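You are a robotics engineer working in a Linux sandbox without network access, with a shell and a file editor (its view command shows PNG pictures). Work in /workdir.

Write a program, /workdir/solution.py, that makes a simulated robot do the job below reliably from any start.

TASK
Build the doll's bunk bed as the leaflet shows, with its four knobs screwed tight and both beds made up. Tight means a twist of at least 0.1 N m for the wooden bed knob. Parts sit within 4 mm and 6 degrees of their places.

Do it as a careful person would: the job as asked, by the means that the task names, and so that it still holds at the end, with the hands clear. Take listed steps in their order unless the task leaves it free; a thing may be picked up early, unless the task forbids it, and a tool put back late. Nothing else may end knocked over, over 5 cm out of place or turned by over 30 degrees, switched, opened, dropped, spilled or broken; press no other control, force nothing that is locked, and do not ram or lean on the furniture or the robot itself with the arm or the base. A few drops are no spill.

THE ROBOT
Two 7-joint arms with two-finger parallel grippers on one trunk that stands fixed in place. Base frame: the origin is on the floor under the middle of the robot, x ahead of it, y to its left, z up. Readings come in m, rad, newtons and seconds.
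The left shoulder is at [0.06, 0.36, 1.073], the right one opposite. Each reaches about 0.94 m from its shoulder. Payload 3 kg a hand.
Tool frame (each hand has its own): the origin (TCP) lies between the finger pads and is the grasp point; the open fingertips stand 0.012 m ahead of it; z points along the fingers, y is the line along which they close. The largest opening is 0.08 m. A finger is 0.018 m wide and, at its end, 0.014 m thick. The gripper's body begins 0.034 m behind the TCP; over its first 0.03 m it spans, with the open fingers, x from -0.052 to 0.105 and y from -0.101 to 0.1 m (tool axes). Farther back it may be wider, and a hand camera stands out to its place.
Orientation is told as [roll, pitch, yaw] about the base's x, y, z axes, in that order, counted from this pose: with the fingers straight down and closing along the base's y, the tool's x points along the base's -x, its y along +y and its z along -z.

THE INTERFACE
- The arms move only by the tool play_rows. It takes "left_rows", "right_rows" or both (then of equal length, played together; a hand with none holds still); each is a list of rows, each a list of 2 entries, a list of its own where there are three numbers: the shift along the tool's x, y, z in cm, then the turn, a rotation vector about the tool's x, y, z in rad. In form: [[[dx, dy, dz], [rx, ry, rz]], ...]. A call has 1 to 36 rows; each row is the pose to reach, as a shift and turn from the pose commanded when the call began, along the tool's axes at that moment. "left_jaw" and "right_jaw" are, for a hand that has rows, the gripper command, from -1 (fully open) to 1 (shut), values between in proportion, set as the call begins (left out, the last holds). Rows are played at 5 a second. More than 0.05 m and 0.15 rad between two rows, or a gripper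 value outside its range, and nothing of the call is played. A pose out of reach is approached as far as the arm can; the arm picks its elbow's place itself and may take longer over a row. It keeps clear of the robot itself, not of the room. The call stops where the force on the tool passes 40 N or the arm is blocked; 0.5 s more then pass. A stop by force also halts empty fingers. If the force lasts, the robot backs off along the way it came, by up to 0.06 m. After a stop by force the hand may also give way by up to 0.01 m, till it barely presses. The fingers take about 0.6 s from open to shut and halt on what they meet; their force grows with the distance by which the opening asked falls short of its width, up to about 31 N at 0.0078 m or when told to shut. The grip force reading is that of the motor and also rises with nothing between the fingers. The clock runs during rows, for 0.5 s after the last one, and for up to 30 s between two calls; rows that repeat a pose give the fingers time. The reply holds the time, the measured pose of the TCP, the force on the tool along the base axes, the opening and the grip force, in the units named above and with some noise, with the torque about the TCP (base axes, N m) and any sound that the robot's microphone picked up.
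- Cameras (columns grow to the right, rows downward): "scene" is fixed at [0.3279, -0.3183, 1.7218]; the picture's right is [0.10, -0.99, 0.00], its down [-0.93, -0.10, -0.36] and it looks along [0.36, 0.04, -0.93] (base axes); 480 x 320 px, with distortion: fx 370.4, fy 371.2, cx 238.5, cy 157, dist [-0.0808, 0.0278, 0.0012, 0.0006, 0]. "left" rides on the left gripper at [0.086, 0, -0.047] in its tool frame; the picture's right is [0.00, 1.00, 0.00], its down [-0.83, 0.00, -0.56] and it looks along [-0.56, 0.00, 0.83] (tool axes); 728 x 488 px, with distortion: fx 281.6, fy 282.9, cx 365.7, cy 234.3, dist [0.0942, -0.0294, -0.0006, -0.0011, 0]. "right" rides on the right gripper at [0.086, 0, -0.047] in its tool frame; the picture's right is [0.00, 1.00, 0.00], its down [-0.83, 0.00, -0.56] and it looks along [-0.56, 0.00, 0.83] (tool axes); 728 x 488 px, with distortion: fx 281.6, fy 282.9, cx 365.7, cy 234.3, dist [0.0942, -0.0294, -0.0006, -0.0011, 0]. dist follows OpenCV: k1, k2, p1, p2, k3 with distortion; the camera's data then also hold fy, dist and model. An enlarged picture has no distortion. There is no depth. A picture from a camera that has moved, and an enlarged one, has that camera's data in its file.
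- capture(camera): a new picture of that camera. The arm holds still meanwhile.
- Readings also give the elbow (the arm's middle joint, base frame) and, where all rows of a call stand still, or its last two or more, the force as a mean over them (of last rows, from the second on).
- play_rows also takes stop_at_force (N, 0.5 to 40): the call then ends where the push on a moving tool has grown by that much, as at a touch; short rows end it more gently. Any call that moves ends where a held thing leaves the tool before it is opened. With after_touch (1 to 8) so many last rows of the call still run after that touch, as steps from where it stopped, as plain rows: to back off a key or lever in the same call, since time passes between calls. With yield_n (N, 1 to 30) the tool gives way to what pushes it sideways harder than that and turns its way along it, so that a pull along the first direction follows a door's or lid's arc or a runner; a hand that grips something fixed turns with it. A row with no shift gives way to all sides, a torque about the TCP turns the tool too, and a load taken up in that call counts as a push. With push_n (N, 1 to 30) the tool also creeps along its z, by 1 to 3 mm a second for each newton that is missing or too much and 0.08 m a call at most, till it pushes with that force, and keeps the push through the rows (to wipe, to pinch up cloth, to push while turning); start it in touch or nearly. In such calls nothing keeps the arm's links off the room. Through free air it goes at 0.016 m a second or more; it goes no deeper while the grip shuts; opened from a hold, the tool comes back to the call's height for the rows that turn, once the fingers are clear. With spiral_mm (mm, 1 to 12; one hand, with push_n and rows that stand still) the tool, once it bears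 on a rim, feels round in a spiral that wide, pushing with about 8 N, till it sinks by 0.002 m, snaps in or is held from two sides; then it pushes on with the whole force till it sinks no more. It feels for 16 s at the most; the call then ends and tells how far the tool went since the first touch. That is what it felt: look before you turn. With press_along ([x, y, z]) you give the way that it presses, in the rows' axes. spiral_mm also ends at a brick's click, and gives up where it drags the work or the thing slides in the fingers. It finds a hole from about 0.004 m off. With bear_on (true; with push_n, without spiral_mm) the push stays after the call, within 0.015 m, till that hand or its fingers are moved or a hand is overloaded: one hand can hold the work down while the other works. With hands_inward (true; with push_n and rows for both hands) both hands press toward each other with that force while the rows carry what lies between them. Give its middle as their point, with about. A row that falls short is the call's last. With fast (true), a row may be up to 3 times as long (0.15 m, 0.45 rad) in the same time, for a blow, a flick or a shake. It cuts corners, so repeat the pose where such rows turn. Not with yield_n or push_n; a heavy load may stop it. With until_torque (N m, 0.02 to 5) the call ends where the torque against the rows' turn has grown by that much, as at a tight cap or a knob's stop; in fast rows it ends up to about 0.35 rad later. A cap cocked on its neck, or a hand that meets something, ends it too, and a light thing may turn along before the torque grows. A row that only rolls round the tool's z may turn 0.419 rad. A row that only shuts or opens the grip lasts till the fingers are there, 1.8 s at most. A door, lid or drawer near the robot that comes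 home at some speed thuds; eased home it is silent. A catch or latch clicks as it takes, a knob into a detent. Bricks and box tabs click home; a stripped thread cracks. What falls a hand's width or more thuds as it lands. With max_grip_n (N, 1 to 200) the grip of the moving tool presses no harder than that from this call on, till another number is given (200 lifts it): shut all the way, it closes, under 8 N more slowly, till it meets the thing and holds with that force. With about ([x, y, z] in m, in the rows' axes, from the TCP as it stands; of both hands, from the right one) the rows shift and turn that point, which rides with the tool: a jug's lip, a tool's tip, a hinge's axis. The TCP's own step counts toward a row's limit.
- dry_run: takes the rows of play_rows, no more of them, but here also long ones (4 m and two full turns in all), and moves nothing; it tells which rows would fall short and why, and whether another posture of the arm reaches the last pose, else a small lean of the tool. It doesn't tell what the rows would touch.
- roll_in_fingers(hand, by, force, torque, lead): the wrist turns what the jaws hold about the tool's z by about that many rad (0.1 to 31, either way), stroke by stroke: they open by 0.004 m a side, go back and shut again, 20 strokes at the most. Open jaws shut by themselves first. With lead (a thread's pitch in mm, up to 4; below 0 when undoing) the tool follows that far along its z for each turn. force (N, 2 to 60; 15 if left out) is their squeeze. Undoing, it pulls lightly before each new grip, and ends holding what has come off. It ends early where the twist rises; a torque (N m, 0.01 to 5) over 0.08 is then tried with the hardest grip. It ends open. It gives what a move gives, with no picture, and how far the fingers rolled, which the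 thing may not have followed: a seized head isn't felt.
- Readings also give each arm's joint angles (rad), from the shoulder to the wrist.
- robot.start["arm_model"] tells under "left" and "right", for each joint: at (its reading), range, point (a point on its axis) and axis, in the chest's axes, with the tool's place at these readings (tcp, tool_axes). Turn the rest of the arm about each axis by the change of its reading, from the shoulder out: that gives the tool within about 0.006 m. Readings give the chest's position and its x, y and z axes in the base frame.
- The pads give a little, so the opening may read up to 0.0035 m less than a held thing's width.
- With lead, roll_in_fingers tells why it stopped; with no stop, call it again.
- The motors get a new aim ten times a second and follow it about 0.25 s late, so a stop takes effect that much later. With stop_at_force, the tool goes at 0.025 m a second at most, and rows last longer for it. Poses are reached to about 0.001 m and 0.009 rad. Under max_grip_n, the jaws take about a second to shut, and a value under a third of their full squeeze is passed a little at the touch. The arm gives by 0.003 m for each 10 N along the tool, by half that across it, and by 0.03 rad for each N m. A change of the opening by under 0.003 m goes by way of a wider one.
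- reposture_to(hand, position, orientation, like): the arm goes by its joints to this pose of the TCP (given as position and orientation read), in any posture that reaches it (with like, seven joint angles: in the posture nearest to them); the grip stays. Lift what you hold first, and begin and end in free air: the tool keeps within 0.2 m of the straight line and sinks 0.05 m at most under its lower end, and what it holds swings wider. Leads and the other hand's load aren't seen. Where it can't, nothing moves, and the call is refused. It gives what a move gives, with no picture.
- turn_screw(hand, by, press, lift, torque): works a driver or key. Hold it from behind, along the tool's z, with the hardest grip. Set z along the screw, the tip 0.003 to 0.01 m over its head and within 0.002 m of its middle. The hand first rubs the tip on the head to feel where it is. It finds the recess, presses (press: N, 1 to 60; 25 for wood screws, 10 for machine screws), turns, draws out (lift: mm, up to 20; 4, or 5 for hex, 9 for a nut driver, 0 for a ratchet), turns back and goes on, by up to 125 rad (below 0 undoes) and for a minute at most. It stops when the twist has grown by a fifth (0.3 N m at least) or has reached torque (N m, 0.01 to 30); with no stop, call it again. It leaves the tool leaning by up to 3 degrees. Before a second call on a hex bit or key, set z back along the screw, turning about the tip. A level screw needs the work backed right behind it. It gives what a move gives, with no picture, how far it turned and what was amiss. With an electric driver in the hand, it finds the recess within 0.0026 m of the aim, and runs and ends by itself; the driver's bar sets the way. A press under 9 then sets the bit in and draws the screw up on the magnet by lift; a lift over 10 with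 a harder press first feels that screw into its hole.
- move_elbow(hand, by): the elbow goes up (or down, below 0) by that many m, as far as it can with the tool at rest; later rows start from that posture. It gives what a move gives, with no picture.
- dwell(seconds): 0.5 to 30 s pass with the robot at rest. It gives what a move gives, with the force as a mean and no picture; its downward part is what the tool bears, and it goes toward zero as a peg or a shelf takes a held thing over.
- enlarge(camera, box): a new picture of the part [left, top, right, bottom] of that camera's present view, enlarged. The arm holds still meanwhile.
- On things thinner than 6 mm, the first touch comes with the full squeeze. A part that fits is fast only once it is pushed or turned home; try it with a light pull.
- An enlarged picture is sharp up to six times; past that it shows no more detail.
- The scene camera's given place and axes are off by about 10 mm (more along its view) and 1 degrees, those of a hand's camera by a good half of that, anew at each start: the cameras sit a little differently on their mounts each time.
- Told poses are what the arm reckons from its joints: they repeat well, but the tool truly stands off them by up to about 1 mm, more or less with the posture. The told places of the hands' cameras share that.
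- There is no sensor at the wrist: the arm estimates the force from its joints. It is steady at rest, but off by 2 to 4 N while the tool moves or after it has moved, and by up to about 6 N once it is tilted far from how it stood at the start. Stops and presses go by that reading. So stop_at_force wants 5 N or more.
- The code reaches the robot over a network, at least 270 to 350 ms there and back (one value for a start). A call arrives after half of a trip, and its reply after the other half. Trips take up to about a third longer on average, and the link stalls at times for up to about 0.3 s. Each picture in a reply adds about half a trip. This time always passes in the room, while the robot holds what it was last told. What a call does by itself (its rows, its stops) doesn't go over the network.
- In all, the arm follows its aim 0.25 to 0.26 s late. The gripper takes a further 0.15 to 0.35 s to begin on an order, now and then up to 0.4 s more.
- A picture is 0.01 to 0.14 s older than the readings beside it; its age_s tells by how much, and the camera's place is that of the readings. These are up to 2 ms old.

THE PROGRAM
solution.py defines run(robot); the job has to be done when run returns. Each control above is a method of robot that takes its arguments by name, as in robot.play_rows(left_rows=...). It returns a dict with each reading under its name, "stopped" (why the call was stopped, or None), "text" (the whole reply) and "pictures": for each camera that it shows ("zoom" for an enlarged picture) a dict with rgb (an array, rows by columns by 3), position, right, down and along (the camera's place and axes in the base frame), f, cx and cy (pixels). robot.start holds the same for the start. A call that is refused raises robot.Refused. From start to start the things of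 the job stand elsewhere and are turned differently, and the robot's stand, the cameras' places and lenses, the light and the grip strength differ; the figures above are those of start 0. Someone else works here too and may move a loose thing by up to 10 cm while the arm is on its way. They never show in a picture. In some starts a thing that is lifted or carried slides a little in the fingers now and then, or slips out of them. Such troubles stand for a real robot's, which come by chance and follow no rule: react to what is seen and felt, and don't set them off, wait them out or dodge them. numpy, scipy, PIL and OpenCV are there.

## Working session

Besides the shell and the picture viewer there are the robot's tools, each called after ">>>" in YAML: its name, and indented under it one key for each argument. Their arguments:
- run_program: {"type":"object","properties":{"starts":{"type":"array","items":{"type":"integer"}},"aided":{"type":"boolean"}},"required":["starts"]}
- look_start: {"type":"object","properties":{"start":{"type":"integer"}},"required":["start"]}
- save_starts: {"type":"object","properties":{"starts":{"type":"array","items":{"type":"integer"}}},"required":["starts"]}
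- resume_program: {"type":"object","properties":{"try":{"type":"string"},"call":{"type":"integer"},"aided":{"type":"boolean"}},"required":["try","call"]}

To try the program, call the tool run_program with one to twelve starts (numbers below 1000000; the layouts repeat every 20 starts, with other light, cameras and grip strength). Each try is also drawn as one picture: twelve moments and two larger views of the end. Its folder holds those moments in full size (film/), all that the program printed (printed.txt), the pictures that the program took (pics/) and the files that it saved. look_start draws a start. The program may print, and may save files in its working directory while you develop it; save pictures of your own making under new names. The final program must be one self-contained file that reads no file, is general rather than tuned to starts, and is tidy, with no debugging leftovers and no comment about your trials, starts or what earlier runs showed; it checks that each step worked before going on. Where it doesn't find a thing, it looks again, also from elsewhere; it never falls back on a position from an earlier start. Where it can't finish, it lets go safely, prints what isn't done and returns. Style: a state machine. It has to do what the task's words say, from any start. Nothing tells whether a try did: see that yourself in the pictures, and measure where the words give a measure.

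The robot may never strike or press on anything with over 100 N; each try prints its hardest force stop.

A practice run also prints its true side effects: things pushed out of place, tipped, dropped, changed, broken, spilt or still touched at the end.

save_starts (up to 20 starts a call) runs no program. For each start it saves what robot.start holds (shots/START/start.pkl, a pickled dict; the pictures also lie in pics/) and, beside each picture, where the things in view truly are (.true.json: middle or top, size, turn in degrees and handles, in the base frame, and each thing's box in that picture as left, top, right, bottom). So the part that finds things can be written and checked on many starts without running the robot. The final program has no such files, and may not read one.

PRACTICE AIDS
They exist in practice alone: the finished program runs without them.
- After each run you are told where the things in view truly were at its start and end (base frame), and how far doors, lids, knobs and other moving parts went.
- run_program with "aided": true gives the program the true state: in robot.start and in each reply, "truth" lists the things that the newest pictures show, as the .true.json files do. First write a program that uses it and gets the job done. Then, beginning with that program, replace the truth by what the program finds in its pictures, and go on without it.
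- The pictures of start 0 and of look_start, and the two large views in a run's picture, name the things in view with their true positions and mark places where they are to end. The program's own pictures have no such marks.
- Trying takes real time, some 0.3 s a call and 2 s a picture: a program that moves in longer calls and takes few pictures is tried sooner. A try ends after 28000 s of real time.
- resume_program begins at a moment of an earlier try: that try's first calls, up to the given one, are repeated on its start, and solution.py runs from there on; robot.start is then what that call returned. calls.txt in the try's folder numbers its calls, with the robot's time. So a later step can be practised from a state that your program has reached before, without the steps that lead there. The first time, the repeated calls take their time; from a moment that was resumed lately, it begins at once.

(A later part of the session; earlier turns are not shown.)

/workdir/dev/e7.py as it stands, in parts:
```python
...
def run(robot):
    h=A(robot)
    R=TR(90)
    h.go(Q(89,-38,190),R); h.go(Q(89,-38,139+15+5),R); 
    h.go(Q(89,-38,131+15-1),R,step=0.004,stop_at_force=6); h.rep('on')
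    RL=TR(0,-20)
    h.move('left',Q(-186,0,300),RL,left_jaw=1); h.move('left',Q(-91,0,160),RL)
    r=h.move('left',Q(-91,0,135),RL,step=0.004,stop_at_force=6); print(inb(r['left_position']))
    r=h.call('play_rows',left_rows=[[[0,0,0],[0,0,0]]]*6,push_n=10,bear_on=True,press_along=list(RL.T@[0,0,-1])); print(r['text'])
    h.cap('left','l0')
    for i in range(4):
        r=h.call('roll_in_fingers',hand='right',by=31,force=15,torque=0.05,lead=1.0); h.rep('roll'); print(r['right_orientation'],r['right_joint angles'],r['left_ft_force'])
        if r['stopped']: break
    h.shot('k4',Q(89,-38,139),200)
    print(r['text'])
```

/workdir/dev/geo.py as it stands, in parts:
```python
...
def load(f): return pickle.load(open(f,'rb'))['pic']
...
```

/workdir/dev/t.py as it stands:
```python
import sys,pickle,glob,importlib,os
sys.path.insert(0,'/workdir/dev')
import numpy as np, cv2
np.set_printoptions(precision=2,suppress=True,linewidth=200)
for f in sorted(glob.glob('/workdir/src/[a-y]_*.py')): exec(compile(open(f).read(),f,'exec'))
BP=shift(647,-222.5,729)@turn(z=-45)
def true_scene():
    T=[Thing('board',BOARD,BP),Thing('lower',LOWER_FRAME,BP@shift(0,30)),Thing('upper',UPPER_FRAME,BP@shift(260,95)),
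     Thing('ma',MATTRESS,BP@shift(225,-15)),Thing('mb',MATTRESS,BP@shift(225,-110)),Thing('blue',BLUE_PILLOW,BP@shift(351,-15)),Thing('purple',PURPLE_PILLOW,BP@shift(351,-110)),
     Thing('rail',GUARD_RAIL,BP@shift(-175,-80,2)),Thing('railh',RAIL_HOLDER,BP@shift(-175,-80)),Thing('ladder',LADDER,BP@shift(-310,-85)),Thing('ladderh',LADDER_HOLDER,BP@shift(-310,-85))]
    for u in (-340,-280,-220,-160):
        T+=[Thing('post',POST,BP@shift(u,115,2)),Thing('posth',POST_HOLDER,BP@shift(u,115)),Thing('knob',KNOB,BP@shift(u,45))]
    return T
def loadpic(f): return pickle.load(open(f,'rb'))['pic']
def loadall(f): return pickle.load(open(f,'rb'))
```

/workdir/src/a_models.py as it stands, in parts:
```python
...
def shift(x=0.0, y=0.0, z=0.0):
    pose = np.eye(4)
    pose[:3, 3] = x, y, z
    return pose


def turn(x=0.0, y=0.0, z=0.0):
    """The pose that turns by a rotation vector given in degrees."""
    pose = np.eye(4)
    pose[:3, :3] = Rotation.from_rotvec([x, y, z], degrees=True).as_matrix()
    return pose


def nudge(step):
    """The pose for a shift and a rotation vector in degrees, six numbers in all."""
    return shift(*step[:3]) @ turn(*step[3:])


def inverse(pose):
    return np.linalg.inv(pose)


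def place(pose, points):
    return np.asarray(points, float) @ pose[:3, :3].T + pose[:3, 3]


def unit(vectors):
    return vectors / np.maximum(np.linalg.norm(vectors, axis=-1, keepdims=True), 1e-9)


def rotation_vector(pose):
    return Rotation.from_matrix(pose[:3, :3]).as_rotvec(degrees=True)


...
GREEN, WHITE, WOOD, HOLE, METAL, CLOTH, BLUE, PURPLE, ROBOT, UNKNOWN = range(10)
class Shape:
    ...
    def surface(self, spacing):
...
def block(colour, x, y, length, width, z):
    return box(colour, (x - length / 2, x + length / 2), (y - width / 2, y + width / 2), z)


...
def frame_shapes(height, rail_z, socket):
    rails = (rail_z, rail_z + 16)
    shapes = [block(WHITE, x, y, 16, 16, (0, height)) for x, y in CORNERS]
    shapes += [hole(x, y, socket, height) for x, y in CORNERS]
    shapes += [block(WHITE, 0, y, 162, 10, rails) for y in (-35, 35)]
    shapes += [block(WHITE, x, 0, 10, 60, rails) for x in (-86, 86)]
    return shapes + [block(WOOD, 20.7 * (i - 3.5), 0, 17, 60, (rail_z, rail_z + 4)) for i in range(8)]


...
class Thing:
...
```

```bash
cd /workdir; cat > src/b_vision.py <<'E'


# ---------------------------------------------------------------- colours

# log(red / green) and log(blue / green) of the board, white paint, bare wood and the two pillows
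CHROMAS = np.array([(-0.35, -0.24), (0.04, -0.07), (0.22, -0.37), (-0.36, 0.40), (0.19, 0.21)], np.float32)
# how far each of those five speaks for each colour of a shape
SHOWS_AS = np.zeros((UNKNOWN + 1, 5), np.float32)
SHOWS_AS[[GREEN, WHITE, WOOD, BLUE, PURPLE], range(5)] = 1
SHOWS_AS[METAL] = 0.3, 1, 0.3, 0.3, 0.3
SHOWS_AS[CLOTH] = 0, 1, 0.4, 1, 0.7
SHOWS_AS[[HOLE, ROBOT, UNKNOWN]] = 1


def chroma(rgb):
    return np.log((rgb[..., ::2] + 3) / (rgb[..., 1:2] + 3))


def colour_odds(rgb):
    """For each pixel the likelihood of the five chromas; dark pixels are less certain."""
    spread = 0.09 ** 2 + (3.5 / (rgb.mean(-1, keepdims=True) + 3)) ** 2
    odds = np.exp(-((chroma(rgb)[..., None, :] - CHROMAS) ** 2).sum(-1) / (2 * spread))
    return odds / (odds.sum(-1, keepdims=True) + 0.01)


def white_balance(rgb):
    """The gains that give the board its own colour, or None where too little of it shows."""
    pixels = rgb[::4, ::4].reshape(-1, 3)
    cast = chroma(pixels[pixels[:, 1] > 40]) - CHROMAS[GREEN]
    green = np.linalg.norm(cast, axis=1) < 0.18
    if green.sum() < 0.03 * len(pixels):
        return None
    red, blue = np.exp(-np.median(cast[green], axis=0))
    return np.array([red, 1, blue], np.float32)


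# ---------------------------------------------------------------- pictures

class View:
    """A picture without distortion or colour cast, the camera's pose, and what of the robot stands in it."""

    def __init__(self, picture, correction=np.eye(4), gains=1.0, screens=()):
        self.focus = np.array([picture["f"], picture.get("fy", picture["f"])], float)
        self.centre = np.array([picture["cx"], picture["cy"]], float)
        rgb = np.ascontiguousarray(picture["rgb"])
        if "dist" in picture:
            lens = np.array([[self.focus[0], 0, self.centre[0]], [0, self.focus[1], self.centre[1]], [0, 0, 1]])
            rgb = cv2.undistort(rgb, lens, np.array(picture["dist"], float))
        rgb = cv2.GaussianBlur(rgb.astype(np.float32), (0, 0), 0.7)
        own_gains = white_balance(rgb)
        self.gains = gains if own_gains is None else own_gains
        self.rgb = rgb * self.gains
        self.size = np.array(rgb.shape[1::-1])
        self.told = shift(*(1000 * np.array(picture["position"])))
        axes = np.column_stack([picture["right"], picture["down"], picture["along"]])
        self.told[:3, :3] = Rotation.from_matrix(axes).as_matrix()
        self.pose = self.told @ correction
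        self.screens = list(screens)
        self._odds = None

    @property
    def odds(self):
        if self._odds is None:
            self._odds = colour_odds(self.rgb)
        return self._odds

    def project(self, points):
        """The pixels of points, and their depths."""
        local = place(inverse(self.pose), points)
        return local[..., :2] / np.maximum(local[..., 2:], 1e-3) * self.focus + self.centre, local[..., 2]

    def rays(self, pixels):
        local = np.column_stack([(pixels - self.centre) / self.focus, np.ones(len(pixels))])
        return unit(local @ self.pose[:3, :3].T)

    def holds(self, pixels, margin=3):
        return ((pixels > margin) & (pixels < self.size - 1 - margin)).all(-1)

    def first_hits(self, pixels, things):
        """What the pixels should show: the distance, the thing's number (-1 for none) and the colour."""
        eye, rays = self.pose[:3, 3], self.rays(pixels)
        distance = np.full(len(rays), np.inf)
        owner, colour = np.full(len(rays), -1), np.full(len(rays), UNKNOWN)
        for number, thing in enumerate([*things, *self.screens]):
            towards = place(thing.pose, thing.model.middle) - eye
            near = np.flatnonzero(np.linalg.norm(np.cross(rays, towards), axis=1) < thing.model.radius)
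            if len(near):
                reach, shape = thing.model.cast(place(inverse(thing.pose), eye), rays[near] @ thing.pose[:3, :3])
                first = reach < distance[near]
                near = near[first]
                distance[near], owner[near], colour[near] = reach[first], number, thing.model.colours[shape[first]]
        return distance, owner, colour

    def free_of(self, things):
        """A mask of the pixels that none of these things, nor the robot, covers."""
        mask = np.ones(self.size[::-1], np.float32)
        for thing in [*things, *self.screens]:
            for shape in thing.model.shapes:
                pixels, depth = self.project(place(thing.pose, shape.corners))
                if depth.min() > 1:
                    cv2.fillConvexPoly(mask, cv2.convexHull(pixels.clip(-2e4, 2e4).astype(np.int32)), 0)
        return mask


def resample(image, pixels):
    return cv2.remap(image, pixels.clip(-9, 9999).astype(np.float32), None, cv2.INTER_LINEAR)


# ---------------------------------------------------------------- fitting a model to the edges in a picture

def outline(view, scene, things, spacing=5.0):
    """Points on the borders of things that should show as a change of colour.

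    Returns the points, their outward normals in the picture, and the colours inside and outside.
    """
    samples = []
    for thing in things:
        for shape in thing.model.shapes:
            corners = place(thing.pose, shape.corners)
            pixels, depth = view.project(corners)
            if depth.min() < 15:
                continue
            start = cv2.convexHull(pixels.astype(np.float32), returnPoints=False).ravel()
            end = np.roll(start, -1)
            lengths = np.linalg.norm(pixels[end] - pixels[start], axis=1)
            along = np.arange(spacing / 2, lengths.sum(), spacing)
            side = np.searchsorted(np.cumsum(lengths), along)
            a, b = start[side], end[side]
            share = 1 - (np.cumsum(lengths)[side] - along) / lengths[side]
            share = share / depth[b] / ((1 - share) / depth[a] + share / depth[b])
            normals = unit(pixels[b] - pixels[a])[:, ::-1] * (1, -1)
            samples.append(np.column_stack([corners[a] + share[:, None] * (corners[b] - corners[a]), normals,
                                            np.tile((shape.colour, scene.index(thing)), (len(a), 1))]))
    samples = np.vstack(samples) if samples else np.zeros((0, 7))
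    samples = samples[view.holds(view.project(samples[:, :3])[0], 5)]
    points, normals, (colour, owner) = samples[:, :3], samples[:, 3:5], samples[:, 5:].T.astype(int)
    pixels = view.project(points)[0]
    _, inner_owner, inner = view.first_hits(pixels - 1.2 * normals, scene)
    _, _, outer = view.first_hits(pixels + 1.2 * normals, scene)
    keep = (inner_owner == owner) & (inner == colour) & (outer != colour) & (outer != ROBOT) & (outer != HOLE)
    return points[keep], normals[keep], inner[keep], outer[keep]


def match_edges(view, points, normals, inner, outer, reach):
    """For each outline point the offset in pixels of the likeliest edge within reach, and the trust in it."""
    pixels, depth = view.project(points)
    spread = np.clip(reach * view.focus[0] / depth, 1.5, 24)[:, None]
    steps = np.arange(-int(2 * spread.max()) - 5, int(2 * spread.max()) + 6)
    line = pixels[:, None] + steps[None, :, None] * normals[:, None]
    sideways = normals[:, None, ::-1] * (1.5, -1.5)
    rgb = sum(resample(view.rgb, line + k * sideways) for k in (-1, 0, 1)) / 3
    odds = colour_odds(rgb)
    like_inner, like_outer = (np.einsum("nsk,nk->ns", odds, SHOWS_AS[c]) for c in (inner, outer))
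    like_outer = np.where((outer == UNKNOWN)[:, None], 1 - 0.6 * like_inner, like_outer)
    light = rgb.mean(-1)

    def at(values, offset):
        return values[:, 4 + offset:len(steps) - 4 + offset]

    def side(values, sign):
        return (at(values, 2 * sign) + at(values, 3 * sign)) / 2

    before, jump, after = (np.linalg.norm(at(rgb, k + 1) - at(rgb, k - 1), axis=-1) for k in (-1, 0, 1))
    agrees = np.where((inner == HOLE)[:, None], side(light, -1) < 0.85 * side(light, 1), side(like_inner, -1))
    trust = agrees * side(like_outer, 1) * jump / (jump + 3 + 0.04 * at(light, 0))
    trust *= (jump >= before) & (jump > after) & at(view.holds(line), 0)
    best = (trust * np.exp(-0.5 * (steps[4:-4] / spread) ** 2)).argmax(1)
    before, jump, after, trust = (v[np.arange(len(best)), best] for v in (before, jump, after, trust))
    offset = steps[4:-4][best] + np.clip((after - before) / (2 * (2 * jump - before - after) + 1e-6), -0.5, 0.5)
    return offset, trust


ON_A_LEVEL = (20, 20, 0, 0, 0, 10)
ANYWHERE = (20, 20, 20, 10, 10, 10)


def fit(views, scene, things, freedom=ON_A_LEVEL, reach=3.0, pivot=None):
    """Moves things, as one body, onto their edges in the views.

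    freedom is how far they may be off, along and about the pivot's axes (mm and degrees; by default the base's
    axes at the first thing). Returns the share of the expected outline that was found.
    """
    scene = scene + [thing for thing in things if thing not in scene]
    pivot = shift(*things[0].pose[:3, 3]) if pivot is None else pivot
    held_at = [inverse(pivot) @ thing.pose for thing in things]
    freedom, step, support = np.array(freedom, float), np.zeros(6), 0.0
    for reach in np.geomspace(reach, 0.4, 5):
        moved, rows = pivot @ nudge(step), []
        for view in views:
            points, normals, inner, outer = outline(view, scene, things)
            if len(points) < 5:
                continue
            offset, trust = match_edges(view, points, normals, inner, outer, reach)
            pixels, depth = view.project(points)
            across = np.column_stack([normals, -(normals * (pixels - view.centre) / view.focus).sum(1)])
            pixel_size = depth / view.focus[0] / np.linalg.norm(across, axis=1)
            across = unit(across) @ view.pose[:3, :3].T
            lever = np.radians(np.cross(points - moved[:3, 3], across))
            rows.append(np.column_stack([across @ pivot[:3, :3], lever @ pivot[:3, :3], offset * pixel_size,
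                                         trust, np.hypot(0.5 * pixel_size, 0.2)]))
        if not rows:
            return 0.0
        rows = np.vstack(rows)
        slopes, (gap, trust, noise) = rows[:, :6] * freedom, rows[:, 6:].T
        change = np.zeros(6)
        for tolerance in np.geomspace(reach, reach / 4, 4):
            weight = trust / (3 * noise) ** 2 / (1 + ((gap - slopes @ change) / (tolerance + noise)) ** 2) ** 2
            change = np.linalg.solve(slopes.T @ (weight[:, None] * slopes) + np.eye(6),
                                     slopes.T @ (weight * gap) - step / np.maximum(freedom, 1e-9))
        step = step + change * freedom
        support = np.mean((trust > 0.2) & (np.abs(gap - slopes @ change) < 3 * noise))
        for thing, local in zip(things, held_at):
            thing.pose = pivot @ nudge(step) @ local
    return support


# ---------------------------------------------------------------- searching for a model

CELL = 2.0


class Plan:
    """The views as seen from above, level by level, over a rectangle about a level pose."""

    def __init__(self, views, pose, half_size, known=()):
        self.views, self.pose = views, pose
        self.grid = np.stack(np.meshgrid(*(np.arange(-h, h + CELL, CELL) for h in half_size)), -1)
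        self.masks = [view.free_of(known) for view in views]
        self.layers = {}

    def layer(self, height, colour, absent):
        """How well the views agree that this colour is, or that it is not, at each place of a level."""
        key = height, colour
        if key not in self.layers:
            points = place(self.pose, np.dstack([self.grid, np.full(self.grid.shape[:2], height)]))
            likes, seen = [], []
            for view, mask in zip(self.views, self.masks):
                pixels = view.project(points)[0]
                seen.append(resample(mask, pixels))
                likes.append(resample(view.odds @ SHOWS_AS[colour], pixels))
            likes, seen = np.array(likes), np.array(seen)
            present = ((likes * seen).sum(0) + 0.004) / (seen.sum(0) + 0.01)
            self.layers[key] = present, np.maximum((1 - likes) * seen, 0.5 * (1 - seen)).max(0)
        return self.layers[key][absent]


def template(model, rest):
    """Groups of points that should, and that should not, show a colour where the model rests like this."""
    def from_above(points):
        origins = place(inverse(rest), np.column_stack([points[:, :2], np.full(len(points), 500)]))
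        distance, shape = model.cast(origins, np.tile(-rest[2, :3], (len(points), 1)))
        return 500 - distance, np.where(np.isfinite(distance), model.colours[shape], UNKNOWN)

    def few(points, count):
        return points[np.random.default_rng(0).permutation(len(points))[:count]]

    groups = []
    for colour in sorted(set(model.colours) - {HOLE, METAL}):
        inside = [s.surface(4.0) + 1.5 * unit(s.corners.mean(0) - s.surface(4.0)) for s in model.shapes
                  if s.colour == colour]
        inside = few(place(rest, np.vstack(inside)), 4000)
        inside = inside[np.unique(np.round(inside / 4), axis=0, return_index=True)[1]]
        inside = inside[from_above(inside)[1] == colour]
        if len(inside) < 20:
            continue
        groups.append((few(inside, 70), colour, False))
        around = inside + 7 * np.column_stack([unit(np.random.default_rng(1).normal(size=(len(inside), 2))),
                                               np.zeros(len(inside))])
        beside = [from_above(around + (x, y, 0))[1] != colour for x in (-2, 2) for y in (-2, 2)]
        groups.append((few(around[np.all(beside, axis=0)], 50), colour, True))
    return groups


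def search(plan, model, rest=np.eye(4), headings=(0, 360), count=4):
    """The best few poses of a model on the plan, as (score, pose)."""
    groups = template(model, rest)
    extent = max(np.linalg.norm(points[:, :2], axis=1).max() for points, _, _ in groups)
    pad = int(extent / CELL) + 2
    rows, columns = plan.grid.shape[:2]
    padded = {}
    best, best_heading = np.zeros((rows, columns), np.float32), np.zeros((rows, columns))
    for angle in np.arange(*headings, np.degrees(4.0 / extent)):
        score = np.ones((rows, columns), np.float32)
        for points, colour, absent in groups:
            total = np.zeros((rows, columns), np.float32)
            for x, y, z in place(turn(z=angle), points):
                key = 5 * round(z / 5), colour, absent
                if key not in padded:
                    padded[key] = np.pad(plan.layer(*key), pad, constant_values=0.4)
                i, j = pad + round(y / CELL), pad + round(x / CELL)
                total += padded[key][i:i + rows, j:j + columns]
            score *= total / len(points)
        best_heading[score > best] = angle
        best = np.maximum(best, score)
    found = []
    for _ in range(count):
        i, j = np.unravel_index(best.argmax(), best.shape)
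        found.append((best[i, j] ** (2 / len(groups)),
                      plan.pose @ shift(*plan.grid[i, j]) @ turn(z=best_heading[i, j]) @ rest))
        cv2.circle(best, (int(j), int(i)), int(np.clip(extent, 14, 24) / CELL), 0, -1)
    return found


def search_board(views):
    """The rough pose of the green board, its x along its length and its y away from the robot; and a score."""
    cell = 10.0
    grid = np.stack(np.meshgrid(np.arange(0, 1300, cell), np.arange(-1000, 1000, cell)), -1)
    offsets = np.stack(np.meshgrid(*[np.arange(-50, 51) * cell] * 2), -1)
    half = BOARD.corners.max(0)[:2]
    kernels = []
    for angle in range(-90, 90, 5):
        beyond = (np.abs(offsets @ turn(z=angle)[:2, :2]) - half).max(-1)
        kernels.append((angle, (beyond < 0).astype(np.float32), ((beyond > 15) & (beyond < 100)).astype(np.float32)))
    best = (-np.inf, None)
    for height in range(500, 1000, 15):
        points = np.dstack([grid, np.full(grid.shape[:2], height)])
        green, seen = 0, 0
        for view in views:
            pixels = view.project(points)[0]
            green = green + resample(view.odds[..., GREEN] * (view.rgb[..., 1] > 25), pixels)
            seen = seen + view.holds(pixels).astype(np.float32)
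        for angle, inside, around in kernels:
            score = (cv2.filter2D(green - 0.1 * seen, -1, inside, borderType=cv2.BORDER_CONSTANT)
                     - 2 * cv2.filter2D(green, -1, around, borderType=cv2.BORDER_CONSTANT)) / inside.sum()
            i, j = np.unravel_index(score.argmax(), score.shape)
            if score[i, j] > best[0]:
                best = score[i, j], shift(*grid[i, j], height) @ turn(z=angle)
    score, pose = best
    return score, pose if pose[:2, 1] @ pose[:2, 3] > 0 else pose @ turn(z=180)


def calibrate(sightings, frame_pose):
    """The camera's true place on its mount, and the pose of the lower frame that it saw.

    Each sighting is a view and the pose that the frame seemed to have in it.
    """
    marks = np.array([(x, y, z) for x, y in CORNERS for z in (20, 40)], float)
    seen = [place(inverse(view.pose) @ pose, marks) for view, pose in sightings]

    def unpack(x):
        return nudge(x[:6]), frame_pose @ shift(*x[6:9]) @ turn(z=x[9])

    def misfit(x):
        correction, pose = unpack(x)
        errors = [x[:6] / (8, 8, 8, 0.8, 0.8, 0.8) / 4]
        for (view, _), there in zip(sightings, seen):
            here = place(inverse(view.told @ correction) @ pose, marks)
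            errors.append(200 * (unit(here) - unit(there)).ravel())
        return np.concatenate(errors)

    result = least_squares(misfit, np.zeros(10), loss="soft_l1")
    return *unpack(result.x), np.sqrt(np.mean(result.fun[6:] ** 2))
E
cat > dev/v3.py <<'E'
exec(open('/workdir/dev/t.py').read())
import time
def rel(p): 
    q=inverse(BP)@p; return np.r_[q[:3,3],rotation_vector(q)]
for s in range(20):
    st=pickle.load(open(f'/workdir/shots/{s}/start.pkl','rb')); t=time.time()
    sc,p=search_board([View(x) for x in st['pictures'].values()])
    print(s,round(sc,2),rel(p),round(time.time()-t,1))
E
python dev/v3.py
```

```text
0 1.35 [14.5   3.89 -4.    0.    0.    0.  ] 6.2
1 1.39 [  7.42  -3.18 -19.     0.     0.     0.  ] 6.5
2 1.47 [ 0.35  3.89 -4.    0.    0.    0.  ] 6.4
3 1.16 [ 14.5  -10.25  -4.     0.     0.     0.  ] 6.6
4 1.05 [ 7.42 10.96 -4.    0.    0.    0.  ] 6.6
5 1.41 [-6.72 -3.18 -4.    0.    0.    0.  ] 6.3
6 1.34 [ 0.35  3.89 -4.    0.    0.    0.  ] 6.0
7 1.09 [ 49.85  10.96 -34.     0.     0.     0.  ] 6.1
8 1.17 [-20.86  -3.18 -19.     0.     0.     0.  ] 6.9
9 1.26 [  0.35   3.89 -19.     0.     0.     0.  ] 7.3
10 1.45 [-6.72 10.96 -4.    0.    0.    0.  ] 6.8
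11 1.39 [  7.42  10.96 -19.     0.     0.     0.  ] 6.4
12 1.36 [ -6.72  10.96 -19.     0.     0.     0.  ] 6.7
13 1.28 [14.5   3.89 -4.    0.    0.    0.  ] 6.6
14 0.79 [-20.86  25.1   -4.     0.     0.    -5.  ] 6.4
15 1.11 [ 14.5    3.89 -19.     0.     0.     0.  ] 6.7
16 1.16 [ -6.72  10.96 -19.     0.     0.     0.  ] 6.6
17 1.31 [ 14.5  -10.25  -4.     0.     0.     0.  ] 6.6
18 1.24 [-6.72 10.96 -4.    0.    0.    0.  ] 6.7
19 1.47 [-6.72 -3.18 -4.    0.    0.    0.  ] 6.7
```

```bash
cd /workdir; cat >> dev/t.py <<'E'
import time
def rel(p,base=None): 
    q=inverse(BP if base is None else base)@p; return np.r_[q[:3,3],rotation_vector(q)]
def draw(v,scene,things,reach=0.4):
    im=np.ascontiguousarray(v.rgb.clip(0,255).astype(np.uint8))
    scene=scene+[t for t in things if t not in scene]
    o=outline(v,scene,things)
    if len(o[0]):
        off,tr=match_edges(v,*o,reach); px=v.project(o[0])[0]
        for p,n,d,t in zip(px,o[1],off,tr):
            c=(0,255,0) if t>0.2 and abs(d)<1.5 else (255,255,0) if t>0.2 else (255,0,0)
            cv2.circle(im,tuple(np.round(p*16).astype(int)),12,c,-1,cv2.LINE_AA,4)
    return im[::-1,::-1,::-1]
def sheet(ims,cols=3,name='m1'):
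    ims=[cv2.resize(np.ascontiguousarray(i),(728,488)) for i in ims]
    while len(ims)%cols: ims.append(ims[0]*0)
    cv2.imwrite(f'/workdir/pics/{name}.png',np.vstack([np.hstack(ims[i:i+cols]) for i in range(0,len(ims),cols)]))
def tool_of(read,hand):
    p=shift(*(1000*np.array(read[hand+'_position']))); p[:3,:3]=Rotation.from_euler('xyz',read[hand+'_orientation']).as_matrix()@np.diag([-1.,1,-1]); return p
E
cat > dev/v4.py <<'E'
exec(open('/workdir/dev/t.py').read())
cal={}; ims=[]
for s in (1,2,3,4,16,17):
    R=f'/workdir/runs/012_start{s}/'; t=time.time()
    V={n:View(loadpic(R+n+'.pkl')) for n in 'o0 o1 c0 c1 c2 c0z c1z c2z'.split()}
    board=Thing('board',BOARD,BP@shift(30,10,-20)@turn(z=-5))
    ov=[V['o0'],V['o1']]
    for reach in (25,8): sup=fit(ov,[board],[board],(50,50,50,0,0,10),reach)
    print(s,'board',round(sup,2),rel(board.pose))
    f=search(Plan(ov,board.pose,(300,130)),LOWER_FRAME,headings=(-90,90),count=2)
    print('  lower',[(round(a,2),rel(b)) for a,b in f],round(time.time()-t,1))
    low=Thing('lower',LOWER_FRAME,f[0][1]); sight=[]
    for n in 'o0 o1 c0z c1z c2z'.split():
        v=V[n]
        sc,p=search(Plan([v],f[0][1],(24,24)),LOWER_FRAME,headings=(-6,6),count=1)[0]
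        low.pose=p
        sup=fit([v],[board],[low],(20,20,20,2,2,5),4)
        print('   ',n,round(sc,2),round(sup,2),rel(low.pose)); sight.append((v,low.pose))
        if s==17: ims.append(draw(v,[board],[low]))
    C,p,rms=calibrate(sight,f[0][1]); cal[s]=C
    print('  cal',np.r_[C[:3,3],rotation_vector(C)],rel(p),round(rms,2),round(time.time()-t,1))
pickle.dump(cal,open('/workdir/dev/cal.pkl','wb')); sheet(ims)
E
python dev/v4.py
```

```text
1 board 0.76 [ -3.85  -1.35 -10.79   0.     0.    -0.01]
  lower [(np.float32(0.81), array([ -3.84,  28.65, -10.79,   0.  ,   0.  ,  -0.72])), (np.float32(0.6), array([-29.84,  28.66, -10.79,   0.  ,   0.  ,  -0.72]))] 0.9
    o0 0.2 0.26 [-15.6   30.12 -15.47  -0.1    0.11  -0.05]
    o1 0.2 0.31 [-20.12  32.01 -19.99   1.28   0.02   0.05]
    c0z 0.19 0.46 [ 14.84  28.31 -12.53  -0.34   0.8    0.2 ]
    c1z 0.19 0.45 [-24.68  30.44 -13.51  -0.14   0.08   0.04]
    c2z 0.2 0.62 [-16.14  33.51 -12.53  -0.3   -0.17   0.03]
  cal [ 6.26 -6.97 32.32 -1.17 -2.62  0.35] [ -0.22  34.83 -42.27   0.     0.    -0.59] 4.46 2.0
2 board 0.83 [-2.74 -1.07  4.08  0.    0.   -0.04]
  lower [(np.float32(0.83), array([-2.71, 28.93,  4.08,  0.  ,  0.  , -0.76])), (np.float32(0.62), array([-28.71,  28.95,   4.08,   0.  ,   0.  ,  -0.76]))] 0.9
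    o0 0.2 0.24 [-19.79  29.94  -0.05   0.09  -0.41  -0.21]
    o1 0.2 0.42 [-20.43  30.11  -0.8    0.71  -0.14  -0.14]
    c0z 0.19 0.6 [-22.61  25.19   0.11   0.01   0.28   0.14]
    c1z 0.19 0.47 [-25.15  28.44   0.76   0.12  -0.14   0.13]
    c2z 0.2 0.64 [-22.58  33.1    0.69  -0.55  -0.75   0.07]
  cal [-8.35  1.55  2.07  0.39  1.1  -0.13] [-20.92  28.98  -0.79   0.     0.     0.5 ] 0.43 2.0
3 board 0.79 [-0.12 -1.37 -5.5   0.    0.    0.12]
  lower [(np.float32(0.83), array([-0.18, 28.63, -5.5 ,  0.  ,  0.  , -0.6 ])), (np.float32(0.6), array([-26.18,  28.58,  -5.5 ,   0.  ,   0.  ,  -0.6 ]))] 0.9
    o0 0.2 0.24 [-16.15  30.51 -11.23   0.26   0.01   0.21]
    o1 0.2 0.31 [-19.5   30.96 -12.04   0.89  -0.1    0.1 ]
    c0z 0.19 0.48 [-21.93  32.96  -8.18  -0.14   0.39   0.32]
    c1z 0.2 0.45 [-20.21  30.14  -8.21  -0.05   0.26   0.18]
    c2z 0.2 0.61 [-19.42  29.32  -7.61  -0.68  -0.33   0.18]
  cal [-0.42  2.9  -7.09  0.08  0.51 -0.08] [-21.53  30.73  -0.46   0.     0.     0.41] 0.3 2.0
4 board 0.81 [ 3.05  4.43 -0.12  0.    0.    0.1 ]
  lower [(np.float32(0.81), array([ 2.99, 34.43, -0.12,  0.  ,  0.  , -0.61])), (np.float32(0.61), array([-23.01,  34.38,  -0.12,   0.  ,   0.  ,  -0.61]))] 0.9
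    o0 0.2 0.27 [-8.78 36.28 -4.98  0.19 -0.18  0.26]
    o1 0.2 0.28 [-15.75  35.46  -6.75   0.76  -0.09   0.25]
    c0z 0.2 0.45 [-24.29  33.58  -2.19   0.21   0.09   0.21]
    c1z 0.2 0.43 [-18.04  34.04  -3.08   0.18  -0.15   0.26]
    c2z 0.2 0.54 [-14.05  28.25  -1.09  -1.29  -0.69   0.13]
  cal [-3.47 -2.33 -3.46  0.43  1.32  0.05] [-19.87  29.06   0.2    0.     0.     0.52] 0.67 2.0
16 board 0.75 [3.9  1.16 2.64 0.   0.   0.13]
  lower [(np.float32(0.8), array([ 3.83, 33.16,  2.64,  0.  ,  0.  , -0.58])), (np.float32(0.59), array([-22.17,  33.1 ,   2.64,   0.  ,   0.  ,  -0.58]))] 0.9
    o0 0.2 0.21 [-8.32 32.9   1.95 -0.86 -1.1   0.09]
    o1 0.2 0.22 [-15.65  32.67  -4.77  -0.2   -0.36   0.28]
    c0z 0.2 0.48 [-22.92  32.12   1.06   0.04  -0.69   0.11]
    c1z 0.2 0.44 [-19.72  32.97   0.59  -0.74  -0.57   0.27]
    c2z 0.2 0.57 [-17.7   28.41   2.05  -2.06   0.17   0.03]
  cal [-6.61 -5.53  1.24 -0.4   1.98  0.09] [-20.67  29.21   0.02   0.     0.     0.66] 0.79 2.0
17 board 0.57 [ 1.34 -3.47  9.23  0.    0.   -0.23]
  lower [(np.float32(0.78), array([ 3.46, 26.52,  9.23,  0.  ,  0.  , -0.94])), (np.float32(0.61), array([-20.53,  28.62,   9.23,   0.  ,   0.  ,  -3.01]))] 0.9
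    o0 0.2 0.28 [-14.55  26.42   3.51   0.58   0.14  -0.56]
    o1 0.19 0.32 [-17.12  30.56   3.84   0.75  -0.13  -0.72]
    c0z 0.19 0.49 [-15.58  27.83   4.85  -0.13   0.24  -0.51]
    c1z 0.2 0.45 [-19.6   26.08   6.37   0.07   0.27  -0.53]
    c2z 0.2 0.68 [-5.72 28.08  4.67  0.25 -0.55 -0.66]
  cal [  0.22   6.41 -14.51   0.87  -0.5   -0.61] [-12.06  26.18  18.79   0.     0.    -0.02] 1.38 2.1
```

View /workdir/pics/m1.png

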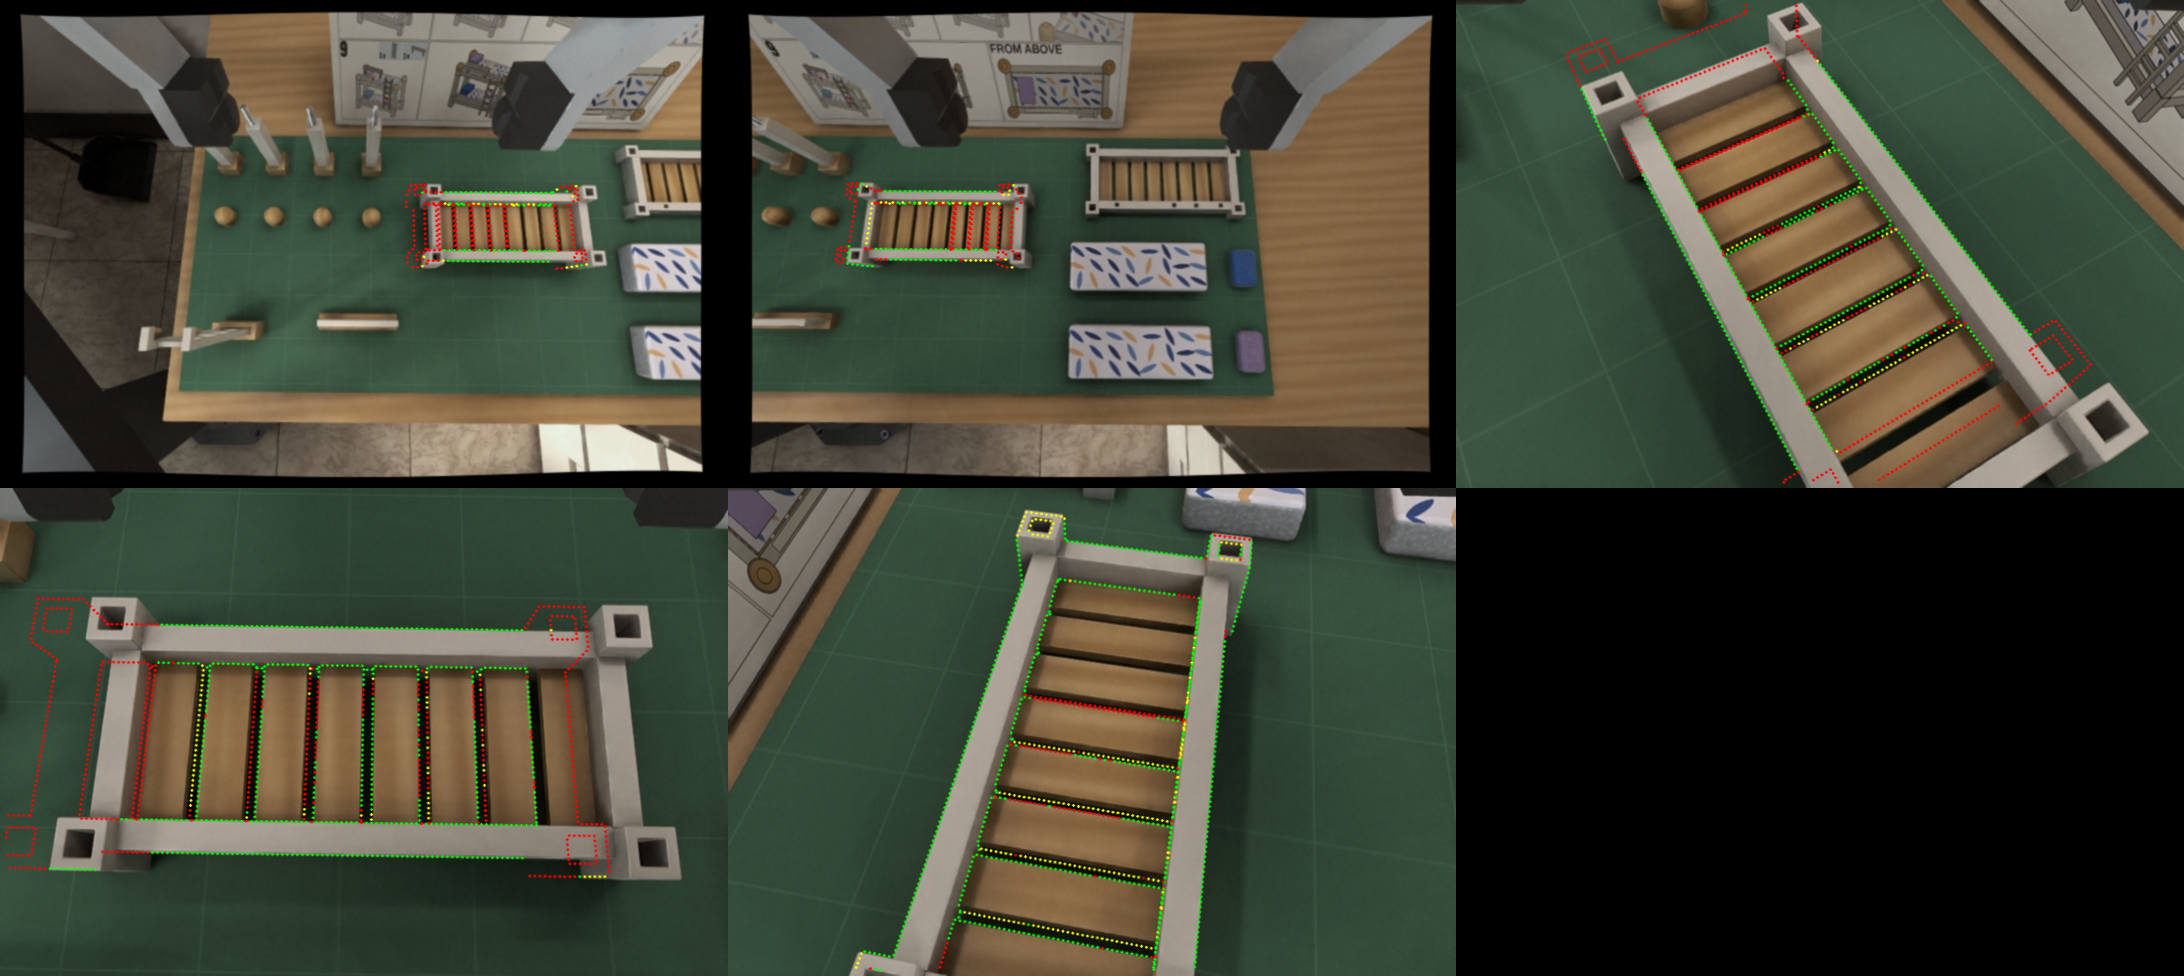

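```bash
cd /workdir; python - <<'E'
import re
p='src/a_models.py'; s=open(p).read()
s=s.replace('''    return shapes + [block(WOOD, 20.7 * (i - 3.5), 0, 17, 60, (rail_z, rail_z + 4)) for i in range(8)]
''','''    shapes += [block(HOLE, 20.7 * i, 0, 3.7, 60, (rail_z - 0.05, rail_z + 4.05)) for i in range(-3, 4)]
    return shapes + [block(WOOD, 0, 0, 162, 60, (rail_z, rail_z + 4))]
''')
open(p,'w').write(s)
p='src/b_vision.py'; s=open(p).read()
s=s.replace('''        self.focus = np.array([picture["f"], picture.get("fy", picture["f"])], float)
        self.centre = np.array([picture["cx"], picture["cy"]], float)
        rgb = np.ascontiguousarray(picture["rgb"])
        if "dist" in picture:
            lens = np.array([[self.focus[0], 0, self.centre[0]], [0, self.focus[1], self.centre[1]], [0, 0, 1]])
            rgb = cv2.undistort(rgb, lens, np.array(picture["dist"], float))
''','''        rgb = np.ascontiguousarray(picture["rgb"])
        lens = np.array([[picture["f"], 0, picture["cx"]], [0, picture.get("fy", picture["f"]), picture["cy"]],
                         [0, 0, 1]], float)
        if "dist" in picture:
            distortion = np.array(picture["dist"], float)
            straight = cv2.getOptimalNewCameraMatrix(lens, distortion, rgb.shape[1::-1], 0)[0]
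            rgb, lens = cv2.undistort(rgb, lens, distortion, None, straight), straight
        self.focus, self.centre = lens.diagonal()[:2], lens[:2, 2]
''')
s=s.replace('''CELL = 2.0
''','''CELL = 2.0
FRINGE = 60
''')
s=s.replace('''        self.grid = np.stack(np.meshgrid(*(np.arange(-h, h + CELL, CELL) for h in half_size)), -1)
''','''        cells = [int(half / CELL) + FRINGE for half in half_size]
        self.grid = np.stack(np.meshgrid(*(CELL * np.arange(-n, n + 1) for n in cells)), -1)
''')
s=s.replace('''    pad = int(extent / CELL) + 2
    rows, columns = plan.grid.shape[:2]
    padded = {}
''','''    grid = plan.grid[FRINGE:-FRINGE, FRINGE:-FRINGE]
    rows, columns = grid.shape[:2]
''')
s=s.replace('''                key = 5 * round(z / 5), colour, absent
                if key not in padded:
                    padded[key] = np.pad(plan.layer(*key), pad, constant_values=0.4)
                i, j = pad + round(y / CELL), pad + round(x / CELL)
                total += padded[key][i:i + rows, j:j + columns]
''','''                i, j = FRINGE + round(y / CELL), FRINGE + round(x / CELL)
                total += plan.layer(5 * round(z / 5), colour, absent)[i:i + rows, j:j + columns]
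''')
s=s.replace("plan.pose @ shift(*plan.grid[i, j])","plan.pose @ shift(*grid[i, j])")
s=s.replace("found.append((best[i, j] ** (2 / len(groups)),","found.append((float(best[i, j]) ** (2 / len(groups)),")
open(p,'w').write(s)
E
python dev/v4.py
```

```text
1 board 0.79 [ -3.83  -1.33 -10.84   0.     0.    -0.01]
  lower [(0.79, array([ -5.83,  28.67, -10.84,   0.  ,   0.  ,  -0.72])), (0.73, array([250.18,  88.64, -10.84,   0.  ,   0.  ,   1.36]))] 1.0
    o0 0.7 0.83 [ -2.23  29.5  -13.08  -0.28  -0.19  -0.08]
    o1 0.66 0.79 [ -5.69  28.88 -12.97  -0.64   0.6    0.19]
    c0z 0.64 0.84 [ -6.42  28.12 -11.78  -0.44   0.67   0.2 ]
    c1z 0.7 0.86 [ -3.95  29.76 -10.37  -0.61   0.11   0.06]
    c2z 0.65 0.89 [  4.72  33.47 -12.07  -0.34  -0.58  -0.02]
  cal [ -3.49   1.74 -11.92  -0.1   -0.01   0.07] [-0.45 29.09  1.17  0.    0.   -0.03] 0.24 2.3
2 board 0.86 [-2.74 -0.99  4.13  0.    0.   -0.04]
  lower [(0.81, array([-2.72, 29.01,  4.13,  0.  ,  0.  , -0.75])), (0.74, array([251.33,  88.82,   4.13,   0.  ,   0.  ,   1.32]))] 1.0
    o0 0.71 0.92 [-2.4  29.15  3.35 -0.02 -0.28 -0.03]
    o1 0.68 0.94 [-5.   29.14  1.79  0.09  0.28  0.15]
    c0z 0.64 0.84 [-2.11 24.99  0.87 -0.21  0.76  0.25]
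    c1z 0.7 0.89 [-4.51 27.81  3.62 -0.36 -0.15  0.11]
    c2z 0.65 0.92 [-1.79 33.23  1.12 -0.22 -1.06  0.02]
  cal [-5.42  1.67  2.06  0.29  0.31  0.04] [-0.41 29.19  1.38  0.    0.    0.14] 0.27 2.2
3 board 0.82 [-0.1  -1.33 -5.53  0.    0.    0.11]
  lower [(0.8, array([-0.16, 28.67, -5.53,  0.  ,  0.  , -0.6 ])), (0.72, array([255.72,  89.18,  -5.53,   0.  ,   0.  ,   1.48]))] 1.0
    o0 0.7 0.87 [ 1.59 29.6  -7.73 -0.09  0.18  0.16]
    o1 0.68 0.82 [-1.89 29.01 -7.45 -0.34  0.94  0.43]
    c0z 0.63 0.86 [-1.47 32.72 -7.19 -0.45  0.62  0.41]
    c1z 0.7 0.91 [ 0.47 29.45 -5.31 -0.66  0.39  0.21]
    c2z 0.65 0.92 [ 1.3  29.51 -7.34 -0.17 -0.46  0.12]
  cal [ 2.32  2.35 -6.63 -0.13 -0.19  0.07] [-1.04 30.79  1.45  0.    0.    0.06] 0.22 2.2
4 board 0.85 [ 3.04  4.45 -0.13  0.    0.    0.09]
  lower [(0.8, array([ 2.99, 34.45, -0.13,  0.  ,  0.  , -0.62])), (0.71, array([260.9 ,  94.87,  -0.13,   0.  ,   0.  ,   1.46]))] 1.0
    o0 0.67 0.91 [ 4.44 35.53 -2.63  0.04 -0.47  0.12]
    o1 0.65 0.85 [ 0.97 33.85 -3.01 -0.08  0.5   0.51]
    c0z 0.61 0.86 [-3.29 33.26 -1.01 -0.1   0.64  0.41]
    c1z 0.67 0.86 [ 2.66 33.43 -0.04 -0.2  -0.03  0.29]
    c2z 0.67 0.86 [ 6.73 28.55 -0.72 -0.53 -0.84  0.06]
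  cal [ 1.14 -2.7  -3.05  0.27  0.11  0.27] [ 0.82 29.32  1.3   0.    0.    0.03] 0.24 2.1
16 board 0.78 [3.88 1.18 2.56 0.   0.   0.13]
  lower [(0.78, array([ 3.8 , 33.18,  2.56,  0.  ,  0.  , -0.58])), (0.7, array([259.67,  93.76,   2.56,   0.  ,   0.  ,   1.49]))] 1.0
    o0 0.65 0.81 [ 4.04 32.67  3.05 -0.86 -0.65  0.2 ]
    o1 0.67 0.76 [ 0.78 31.3  -1.22 -0.98  0.1   0.57]
    c0z 0.59 0.88 [-1.57 31.76  2.86 -0.24 -0.59  0.25]
    c1z 0.59 0.86 [ 0.98 32.61  3.97 -0.73 -0.48  0.29]
    c2z 0.61 0.86 [ 3.28 28.78  2.   -1.05 -0.17 -0.05]
  cal [-1.49 -6.1   1.68 -0.61  0.63  0.33] [ 0.07 29.64  0.77  0.    0.    0.12] 0.27 2.2
17 board 0.57 [ 1.35 -3.47  9.22  0.    0.   -0.22]
  lower [(0.76, array([ 1.48, 28.53,  9.22,  0.  ,  0.  , -0.94])), (0.72, array([261.7 ,  85.51,   9.22,   0.  ,   0.  ,   3.22]))] 1.0
    o0 0.7 0.94 [ 3.83 24.89  7.03 -0.23 -0.32 -0.79]
    o1 0.66 0.89 [ 0.12 28.83  7.72 -0.15  0.66 -0.5 ]
    c0z 0.6 0.87 [ 5.2  27.33  5.76 -0.44  0.83 -0.35]
    c1z 0.66 0.87 [ 1.08 25.15  9.27 -0.49  0.24 -0.55]
    c2z 0.63 0.9 [-4.85 27.98  4.83  0.13 -0.6  -0.7 ]
  cal [ 0.36  2.42  8.34  0.11  0.11 -0.68] [ 0.38 29.6   1.1   0.    0.    0.08] 0.28 2.3
```

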